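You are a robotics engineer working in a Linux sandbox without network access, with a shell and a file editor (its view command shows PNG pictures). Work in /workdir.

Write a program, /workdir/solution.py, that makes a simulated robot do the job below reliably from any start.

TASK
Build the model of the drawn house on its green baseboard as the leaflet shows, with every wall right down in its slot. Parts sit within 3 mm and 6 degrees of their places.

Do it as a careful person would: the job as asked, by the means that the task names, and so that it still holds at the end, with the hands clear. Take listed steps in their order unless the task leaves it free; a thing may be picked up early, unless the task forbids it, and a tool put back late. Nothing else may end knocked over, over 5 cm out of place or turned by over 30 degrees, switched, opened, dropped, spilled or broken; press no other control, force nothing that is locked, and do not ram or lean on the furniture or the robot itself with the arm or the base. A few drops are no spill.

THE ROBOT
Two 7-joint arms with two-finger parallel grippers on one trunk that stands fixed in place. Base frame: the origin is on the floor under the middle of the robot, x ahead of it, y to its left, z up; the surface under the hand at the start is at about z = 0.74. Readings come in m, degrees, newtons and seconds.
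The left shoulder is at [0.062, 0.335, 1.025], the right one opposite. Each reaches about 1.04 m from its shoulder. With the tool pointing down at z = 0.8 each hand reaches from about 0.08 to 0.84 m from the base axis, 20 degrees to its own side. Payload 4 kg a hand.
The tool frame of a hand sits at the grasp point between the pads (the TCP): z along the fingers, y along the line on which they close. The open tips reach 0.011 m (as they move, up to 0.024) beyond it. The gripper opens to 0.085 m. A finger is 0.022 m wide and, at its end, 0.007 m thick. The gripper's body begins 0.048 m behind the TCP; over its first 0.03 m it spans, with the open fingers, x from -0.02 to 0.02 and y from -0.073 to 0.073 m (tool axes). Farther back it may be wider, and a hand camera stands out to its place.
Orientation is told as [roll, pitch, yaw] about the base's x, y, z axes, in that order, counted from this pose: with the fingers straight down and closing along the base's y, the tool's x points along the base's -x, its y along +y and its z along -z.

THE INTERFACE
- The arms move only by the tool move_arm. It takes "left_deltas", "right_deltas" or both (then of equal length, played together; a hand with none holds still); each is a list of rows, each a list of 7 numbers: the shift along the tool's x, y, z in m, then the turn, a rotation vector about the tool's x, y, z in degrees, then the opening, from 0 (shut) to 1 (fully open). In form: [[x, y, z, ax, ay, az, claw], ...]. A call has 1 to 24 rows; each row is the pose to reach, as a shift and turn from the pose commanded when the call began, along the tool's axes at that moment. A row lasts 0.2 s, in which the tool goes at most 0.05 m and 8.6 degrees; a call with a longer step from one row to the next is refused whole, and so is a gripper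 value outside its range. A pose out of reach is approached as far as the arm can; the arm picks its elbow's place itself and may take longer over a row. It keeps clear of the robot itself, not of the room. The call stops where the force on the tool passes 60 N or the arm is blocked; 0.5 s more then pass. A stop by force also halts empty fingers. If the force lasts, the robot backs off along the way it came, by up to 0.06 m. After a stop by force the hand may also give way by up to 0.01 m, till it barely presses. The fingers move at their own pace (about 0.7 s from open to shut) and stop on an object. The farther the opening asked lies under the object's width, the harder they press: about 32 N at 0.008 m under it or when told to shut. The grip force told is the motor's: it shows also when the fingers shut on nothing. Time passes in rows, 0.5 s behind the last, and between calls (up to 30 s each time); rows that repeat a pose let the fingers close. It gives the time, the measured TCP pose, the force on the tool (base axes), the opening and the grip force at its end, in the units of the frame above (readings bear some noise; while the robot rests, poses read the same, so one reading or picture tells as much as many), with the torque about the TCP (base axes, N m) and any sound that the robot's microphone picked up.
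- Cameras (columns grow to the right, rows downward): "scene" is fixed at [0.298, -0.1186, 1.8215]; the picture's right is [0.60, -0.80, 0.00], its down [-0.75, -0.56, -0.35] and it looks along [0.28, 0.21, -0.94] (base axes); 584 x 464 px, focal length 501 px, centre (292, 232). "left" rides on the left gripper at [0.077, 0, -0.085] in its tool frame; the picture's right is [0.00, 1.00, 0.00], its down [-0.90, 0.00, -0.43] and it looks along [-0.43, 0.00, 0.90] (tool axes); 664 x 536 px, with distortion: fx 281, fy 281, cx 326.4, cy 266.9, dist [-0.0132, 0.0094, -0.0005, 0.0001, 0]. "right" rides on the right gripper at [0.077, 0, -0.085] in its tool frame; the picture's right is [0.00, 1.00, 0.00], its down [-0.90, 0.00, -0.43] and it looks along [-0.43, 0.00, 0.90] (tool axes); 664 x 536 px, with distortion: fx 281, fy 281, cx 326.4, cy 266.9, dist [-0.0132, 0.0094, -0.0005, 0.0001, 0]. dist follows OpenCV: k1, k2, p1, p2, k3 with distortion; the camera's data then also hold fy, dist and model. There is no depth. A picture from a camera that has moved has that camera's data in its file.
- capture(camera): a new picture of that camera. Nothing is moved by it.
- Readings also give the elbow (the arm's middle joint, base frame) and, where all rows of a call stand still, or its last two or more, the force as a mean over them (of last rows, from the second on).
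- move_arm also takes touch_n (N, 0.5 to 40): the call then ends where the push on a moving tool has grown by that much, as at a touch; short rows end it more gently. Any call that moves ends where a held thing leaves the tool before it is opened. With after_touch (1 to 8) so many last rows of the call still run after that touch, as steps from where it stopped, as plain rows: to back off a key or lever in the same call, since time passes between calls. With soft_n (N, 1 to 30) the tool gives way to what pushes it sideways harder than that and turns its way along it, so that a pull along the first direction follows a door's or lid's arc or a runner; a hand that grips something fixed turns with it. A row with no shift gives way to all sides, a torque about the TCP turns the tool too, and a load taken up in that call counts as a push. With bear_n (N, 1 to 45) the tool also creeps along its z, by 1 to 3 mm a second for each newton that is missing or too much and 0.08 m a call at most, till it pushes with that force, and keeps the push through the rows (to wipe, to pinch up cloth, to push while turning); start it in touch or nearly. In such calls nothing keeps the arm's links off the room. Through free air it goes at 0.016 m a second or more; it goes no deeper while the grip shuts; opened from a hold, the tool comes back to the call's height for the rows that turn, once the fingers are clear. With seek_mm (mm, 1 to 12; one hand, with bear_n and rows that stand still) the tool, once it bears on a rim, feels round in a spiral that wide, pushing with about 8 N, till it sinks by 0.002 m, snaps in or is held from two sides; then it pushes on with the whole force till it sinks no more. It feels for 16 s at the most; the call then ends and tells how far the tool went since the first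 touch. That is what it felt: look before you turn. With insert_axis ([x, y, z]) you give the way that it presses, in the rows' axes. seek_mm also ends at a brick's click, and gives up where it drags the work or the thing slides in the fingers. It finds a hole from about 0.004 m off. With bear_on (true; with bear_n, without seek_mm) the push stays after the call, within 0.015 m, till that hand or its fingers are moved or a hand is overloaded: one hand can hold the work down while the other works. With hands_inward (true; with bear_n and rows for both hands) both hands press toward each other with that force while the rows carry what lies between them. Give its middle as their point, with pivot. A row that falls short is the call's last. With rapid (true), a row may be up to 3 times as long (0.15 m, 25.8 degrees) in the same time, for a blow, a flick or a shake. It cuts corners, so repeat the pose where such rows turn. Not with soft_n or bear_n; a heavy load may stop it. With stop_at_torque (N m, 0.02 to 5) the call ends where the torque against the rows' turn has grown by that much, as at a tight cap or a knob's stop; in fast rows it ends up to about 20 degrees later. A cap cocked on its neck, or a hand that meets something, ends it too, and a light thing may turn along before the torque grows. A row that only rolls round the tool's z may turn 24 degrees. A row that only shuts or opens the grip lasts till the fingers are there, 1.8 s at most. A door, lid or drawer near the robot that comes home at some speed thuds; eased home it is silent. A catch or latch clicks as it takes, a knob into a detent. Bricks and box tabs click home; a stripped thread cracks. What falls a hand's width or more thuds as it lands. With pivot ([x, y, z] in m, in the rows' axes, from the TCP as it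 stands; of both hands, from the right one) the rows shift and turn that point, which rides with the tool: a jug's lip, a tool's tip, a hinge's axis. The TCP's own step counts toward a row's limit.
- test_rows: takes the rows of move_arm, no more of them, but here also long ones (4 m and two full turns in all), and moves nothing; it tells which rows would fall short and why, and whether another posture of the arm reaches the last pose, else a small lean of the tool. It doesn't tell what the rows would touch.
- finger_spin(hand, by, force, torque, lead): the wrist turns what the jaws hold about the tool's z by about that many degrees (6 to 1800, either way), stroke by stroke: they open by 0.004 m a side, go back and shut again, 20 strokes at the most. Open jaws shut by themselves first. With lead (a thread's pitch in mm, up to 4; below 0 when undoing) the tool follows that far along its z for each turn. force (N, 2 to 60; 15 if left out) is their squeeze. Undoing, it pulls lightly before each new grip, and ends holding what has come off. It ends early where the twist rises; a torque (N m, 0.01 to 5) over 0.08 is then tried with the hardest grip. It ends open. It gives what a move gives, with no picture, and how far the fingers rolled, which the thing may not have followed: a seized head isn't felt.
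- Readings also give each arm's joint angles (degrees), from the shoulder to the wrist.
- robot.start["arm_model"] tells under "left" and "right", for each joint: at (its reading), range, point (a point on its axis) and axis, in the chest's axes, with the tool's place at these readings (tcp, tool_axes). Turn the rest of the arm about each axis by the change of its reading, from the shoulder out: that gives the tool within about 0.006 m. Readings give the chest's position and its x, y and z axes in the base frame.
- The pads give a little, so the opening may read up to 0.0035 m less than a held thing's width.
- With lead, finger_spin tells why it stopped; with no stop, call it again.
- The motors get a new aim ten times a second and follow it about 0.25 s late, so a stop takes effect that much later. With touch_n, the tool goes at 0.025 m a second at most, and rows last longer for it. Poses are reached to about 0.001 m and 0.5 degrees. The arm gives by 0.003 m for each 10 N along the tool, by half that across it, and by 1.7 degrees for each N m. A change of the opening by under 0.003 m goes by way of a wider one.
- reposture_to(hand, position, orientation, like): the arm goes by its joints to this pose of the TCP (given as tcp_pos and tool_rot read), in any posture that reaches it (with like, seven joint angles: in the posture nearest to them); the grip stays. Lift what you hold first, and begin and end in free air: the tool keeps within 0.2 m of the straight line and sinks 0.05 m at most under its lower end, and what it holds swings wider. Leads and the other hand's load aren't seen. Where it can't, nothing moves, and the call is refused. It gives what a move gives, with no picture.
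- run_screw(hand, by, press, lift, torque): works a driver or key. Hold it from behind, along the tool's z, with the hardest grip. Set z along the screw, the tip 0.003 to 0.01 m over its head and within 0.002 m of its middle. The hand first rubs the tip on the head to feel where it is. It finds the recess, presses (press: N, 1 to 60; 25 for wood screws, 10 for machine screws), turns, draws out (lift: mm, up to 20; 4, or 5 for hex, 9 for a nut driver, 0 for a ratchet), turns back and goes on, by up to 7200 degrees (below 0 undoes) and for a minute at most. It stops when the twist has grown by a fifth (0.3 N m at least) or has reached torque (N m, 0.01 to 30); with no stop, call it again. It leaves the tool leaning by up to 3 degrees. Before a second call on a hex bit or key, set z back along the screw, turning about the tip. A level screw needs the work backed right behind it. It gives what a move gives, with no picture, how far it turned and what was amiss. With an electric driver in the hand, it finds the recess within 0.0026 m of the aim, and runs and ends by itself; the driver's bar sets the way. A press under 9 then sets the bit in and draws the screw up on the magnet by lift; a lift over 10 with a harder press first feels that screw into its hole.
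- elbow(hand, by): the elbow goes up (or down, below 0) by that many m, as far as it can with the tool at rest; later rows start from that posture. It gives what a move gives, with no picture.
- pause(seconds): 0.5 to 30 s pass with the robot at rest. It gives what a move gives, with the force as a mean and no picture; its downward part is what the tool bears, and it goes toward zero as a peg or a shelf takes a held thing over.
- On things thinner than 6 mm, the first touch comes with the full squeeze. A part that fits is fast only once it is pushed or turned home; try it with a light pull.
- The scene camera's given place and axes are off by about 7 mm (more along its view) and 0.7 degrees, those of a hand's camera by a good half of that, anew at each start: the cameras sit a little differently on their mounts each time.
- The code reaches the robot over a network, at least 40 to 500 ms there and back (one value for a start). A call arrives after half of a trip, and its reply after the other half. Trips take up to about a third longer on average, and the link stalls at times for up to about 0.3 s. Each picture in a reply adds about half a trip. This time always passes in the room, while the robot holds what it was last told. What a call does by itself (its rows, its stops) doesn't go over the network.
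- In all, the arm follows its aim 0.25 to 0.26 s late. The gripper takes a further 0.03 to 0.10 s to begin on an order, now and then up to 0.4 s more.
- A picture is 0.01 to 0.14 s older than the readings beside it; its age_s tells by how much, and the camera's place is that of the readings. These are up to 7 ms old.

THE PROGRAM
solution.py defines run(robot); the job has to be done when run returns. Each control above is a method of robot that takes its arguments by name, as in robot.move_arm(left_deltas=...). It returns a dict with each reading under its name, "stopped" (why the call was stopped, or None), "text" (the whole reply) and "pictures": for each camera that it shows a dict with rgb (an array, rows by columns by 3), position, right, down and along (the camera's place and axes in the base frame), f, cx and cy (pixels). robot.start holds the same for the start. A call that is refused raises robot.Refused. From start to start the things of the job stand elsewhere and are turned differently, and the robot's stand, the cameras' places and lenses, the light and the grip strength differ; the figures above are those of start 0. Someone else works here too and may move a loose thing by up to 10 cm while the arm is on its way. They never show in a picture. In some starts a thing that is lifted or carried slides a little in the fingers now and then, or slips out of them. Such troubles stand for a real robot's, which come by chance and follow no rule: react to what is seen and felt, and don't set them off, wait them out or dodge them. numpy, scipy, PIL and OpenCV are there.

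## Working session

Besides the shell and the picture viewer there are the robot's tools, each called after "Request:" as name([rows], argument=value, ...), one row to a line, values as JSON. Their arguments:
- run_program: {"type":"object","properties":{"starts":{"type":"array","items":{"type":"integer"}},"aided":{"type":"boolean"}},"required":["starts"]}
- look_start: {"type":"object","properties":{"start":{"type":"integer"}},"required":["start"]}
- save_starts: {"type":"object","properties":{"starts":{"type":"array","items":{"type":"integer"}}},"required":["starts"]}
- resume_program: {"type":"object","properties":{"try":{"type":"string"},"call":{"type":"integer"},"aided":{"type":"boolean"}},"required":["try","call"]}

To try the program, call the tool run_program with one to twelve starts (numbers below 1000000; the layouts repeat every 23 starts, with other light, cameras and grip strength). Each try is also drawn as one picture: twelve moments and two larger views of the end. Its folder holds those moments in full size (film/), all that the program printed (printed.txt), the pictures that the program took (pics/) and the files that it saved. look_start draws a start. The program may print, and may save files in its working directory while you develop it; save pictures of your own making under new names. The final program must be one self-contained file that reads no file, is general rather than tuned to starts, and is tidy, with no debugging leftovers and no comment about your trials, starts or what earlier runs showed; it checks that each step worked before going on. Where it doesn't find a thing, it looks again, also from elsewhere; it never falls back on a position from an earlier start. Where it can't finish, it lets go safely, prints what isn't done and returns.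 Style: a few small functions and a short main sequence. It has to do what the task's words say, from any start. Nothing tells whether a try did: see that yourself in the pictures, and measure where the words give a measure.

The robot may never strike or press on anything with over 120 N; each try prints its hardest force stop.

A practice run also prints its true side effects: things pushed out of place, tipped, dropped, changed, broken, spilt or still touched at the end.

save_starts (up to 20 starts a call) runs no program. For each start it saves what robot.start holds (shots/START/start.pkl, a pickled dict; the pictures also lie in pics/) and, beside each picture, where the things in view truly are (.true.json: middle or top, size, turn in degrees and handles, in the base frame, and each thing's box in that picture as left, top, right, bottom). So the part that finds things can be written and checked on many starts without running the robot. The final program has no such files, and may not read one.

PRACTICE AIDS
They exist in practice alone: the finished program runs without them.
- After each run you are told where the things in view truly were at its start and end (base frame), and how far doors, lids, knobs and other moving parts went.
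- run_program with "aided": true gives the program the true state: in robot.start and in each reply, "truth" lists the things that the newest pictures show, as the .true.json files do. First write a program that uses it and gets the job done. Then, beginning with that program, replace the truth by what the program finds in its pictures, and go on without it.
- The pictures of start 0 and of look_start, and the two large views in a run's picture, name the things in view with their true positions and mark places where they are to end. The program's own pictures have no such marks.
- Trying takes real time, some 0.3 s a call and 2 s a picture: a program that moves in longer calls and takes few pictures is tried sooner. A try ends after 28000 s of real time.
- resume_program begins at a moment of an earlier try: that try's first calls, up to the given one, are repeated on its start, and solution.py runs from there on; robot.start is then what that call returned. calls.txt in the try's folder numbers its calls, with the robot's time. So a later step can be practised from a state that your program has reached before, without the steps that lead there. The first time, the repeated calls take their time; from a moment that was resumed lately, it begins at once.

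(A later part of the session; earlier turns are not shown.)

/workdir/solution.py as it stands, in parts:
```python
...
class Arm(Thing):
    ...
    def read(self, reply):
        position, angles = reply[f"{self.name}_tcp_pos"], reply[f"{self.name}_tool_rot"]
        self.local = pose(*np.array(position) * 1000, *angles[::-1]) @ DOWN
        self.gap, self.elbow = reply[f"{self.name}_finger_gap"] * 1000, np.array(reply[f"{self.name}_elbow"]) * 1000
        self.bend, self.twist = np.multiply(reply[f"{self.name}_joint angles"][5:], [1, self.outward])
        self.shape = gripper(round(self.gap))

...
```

View /workdir/tmp/a.png

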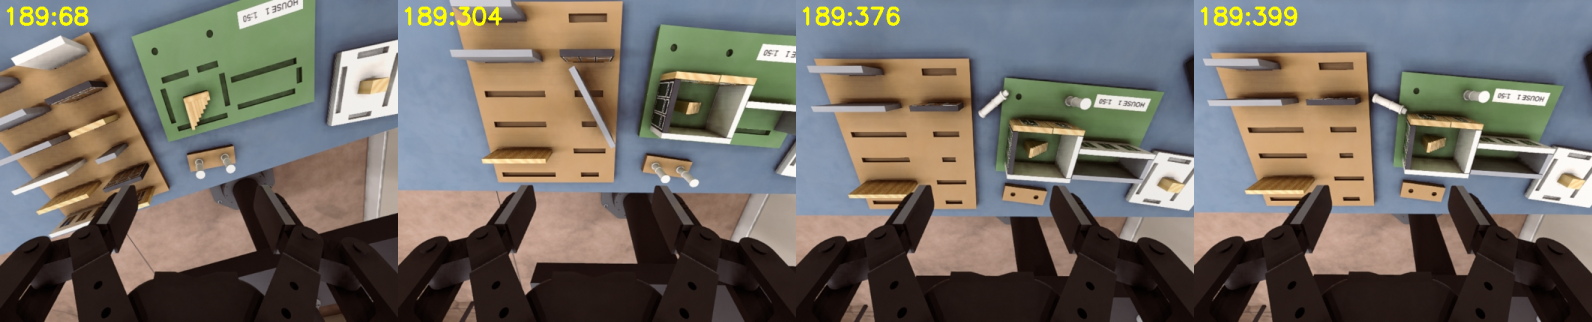

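```bash
cd /workdir && cmp solution.py tmp/final_026.py && echo identical && wc -l solution.py && python -c "import ast;ast.parse(open('solution.py').read());print('parses')" && grep -nE "open\(|imwrite|np\.save|np\.load|pickle|truth|DEV" solution.py; echo "grep rc=$?"
```

```text
identical
1657 solution.py
parses
grep rc=1
```

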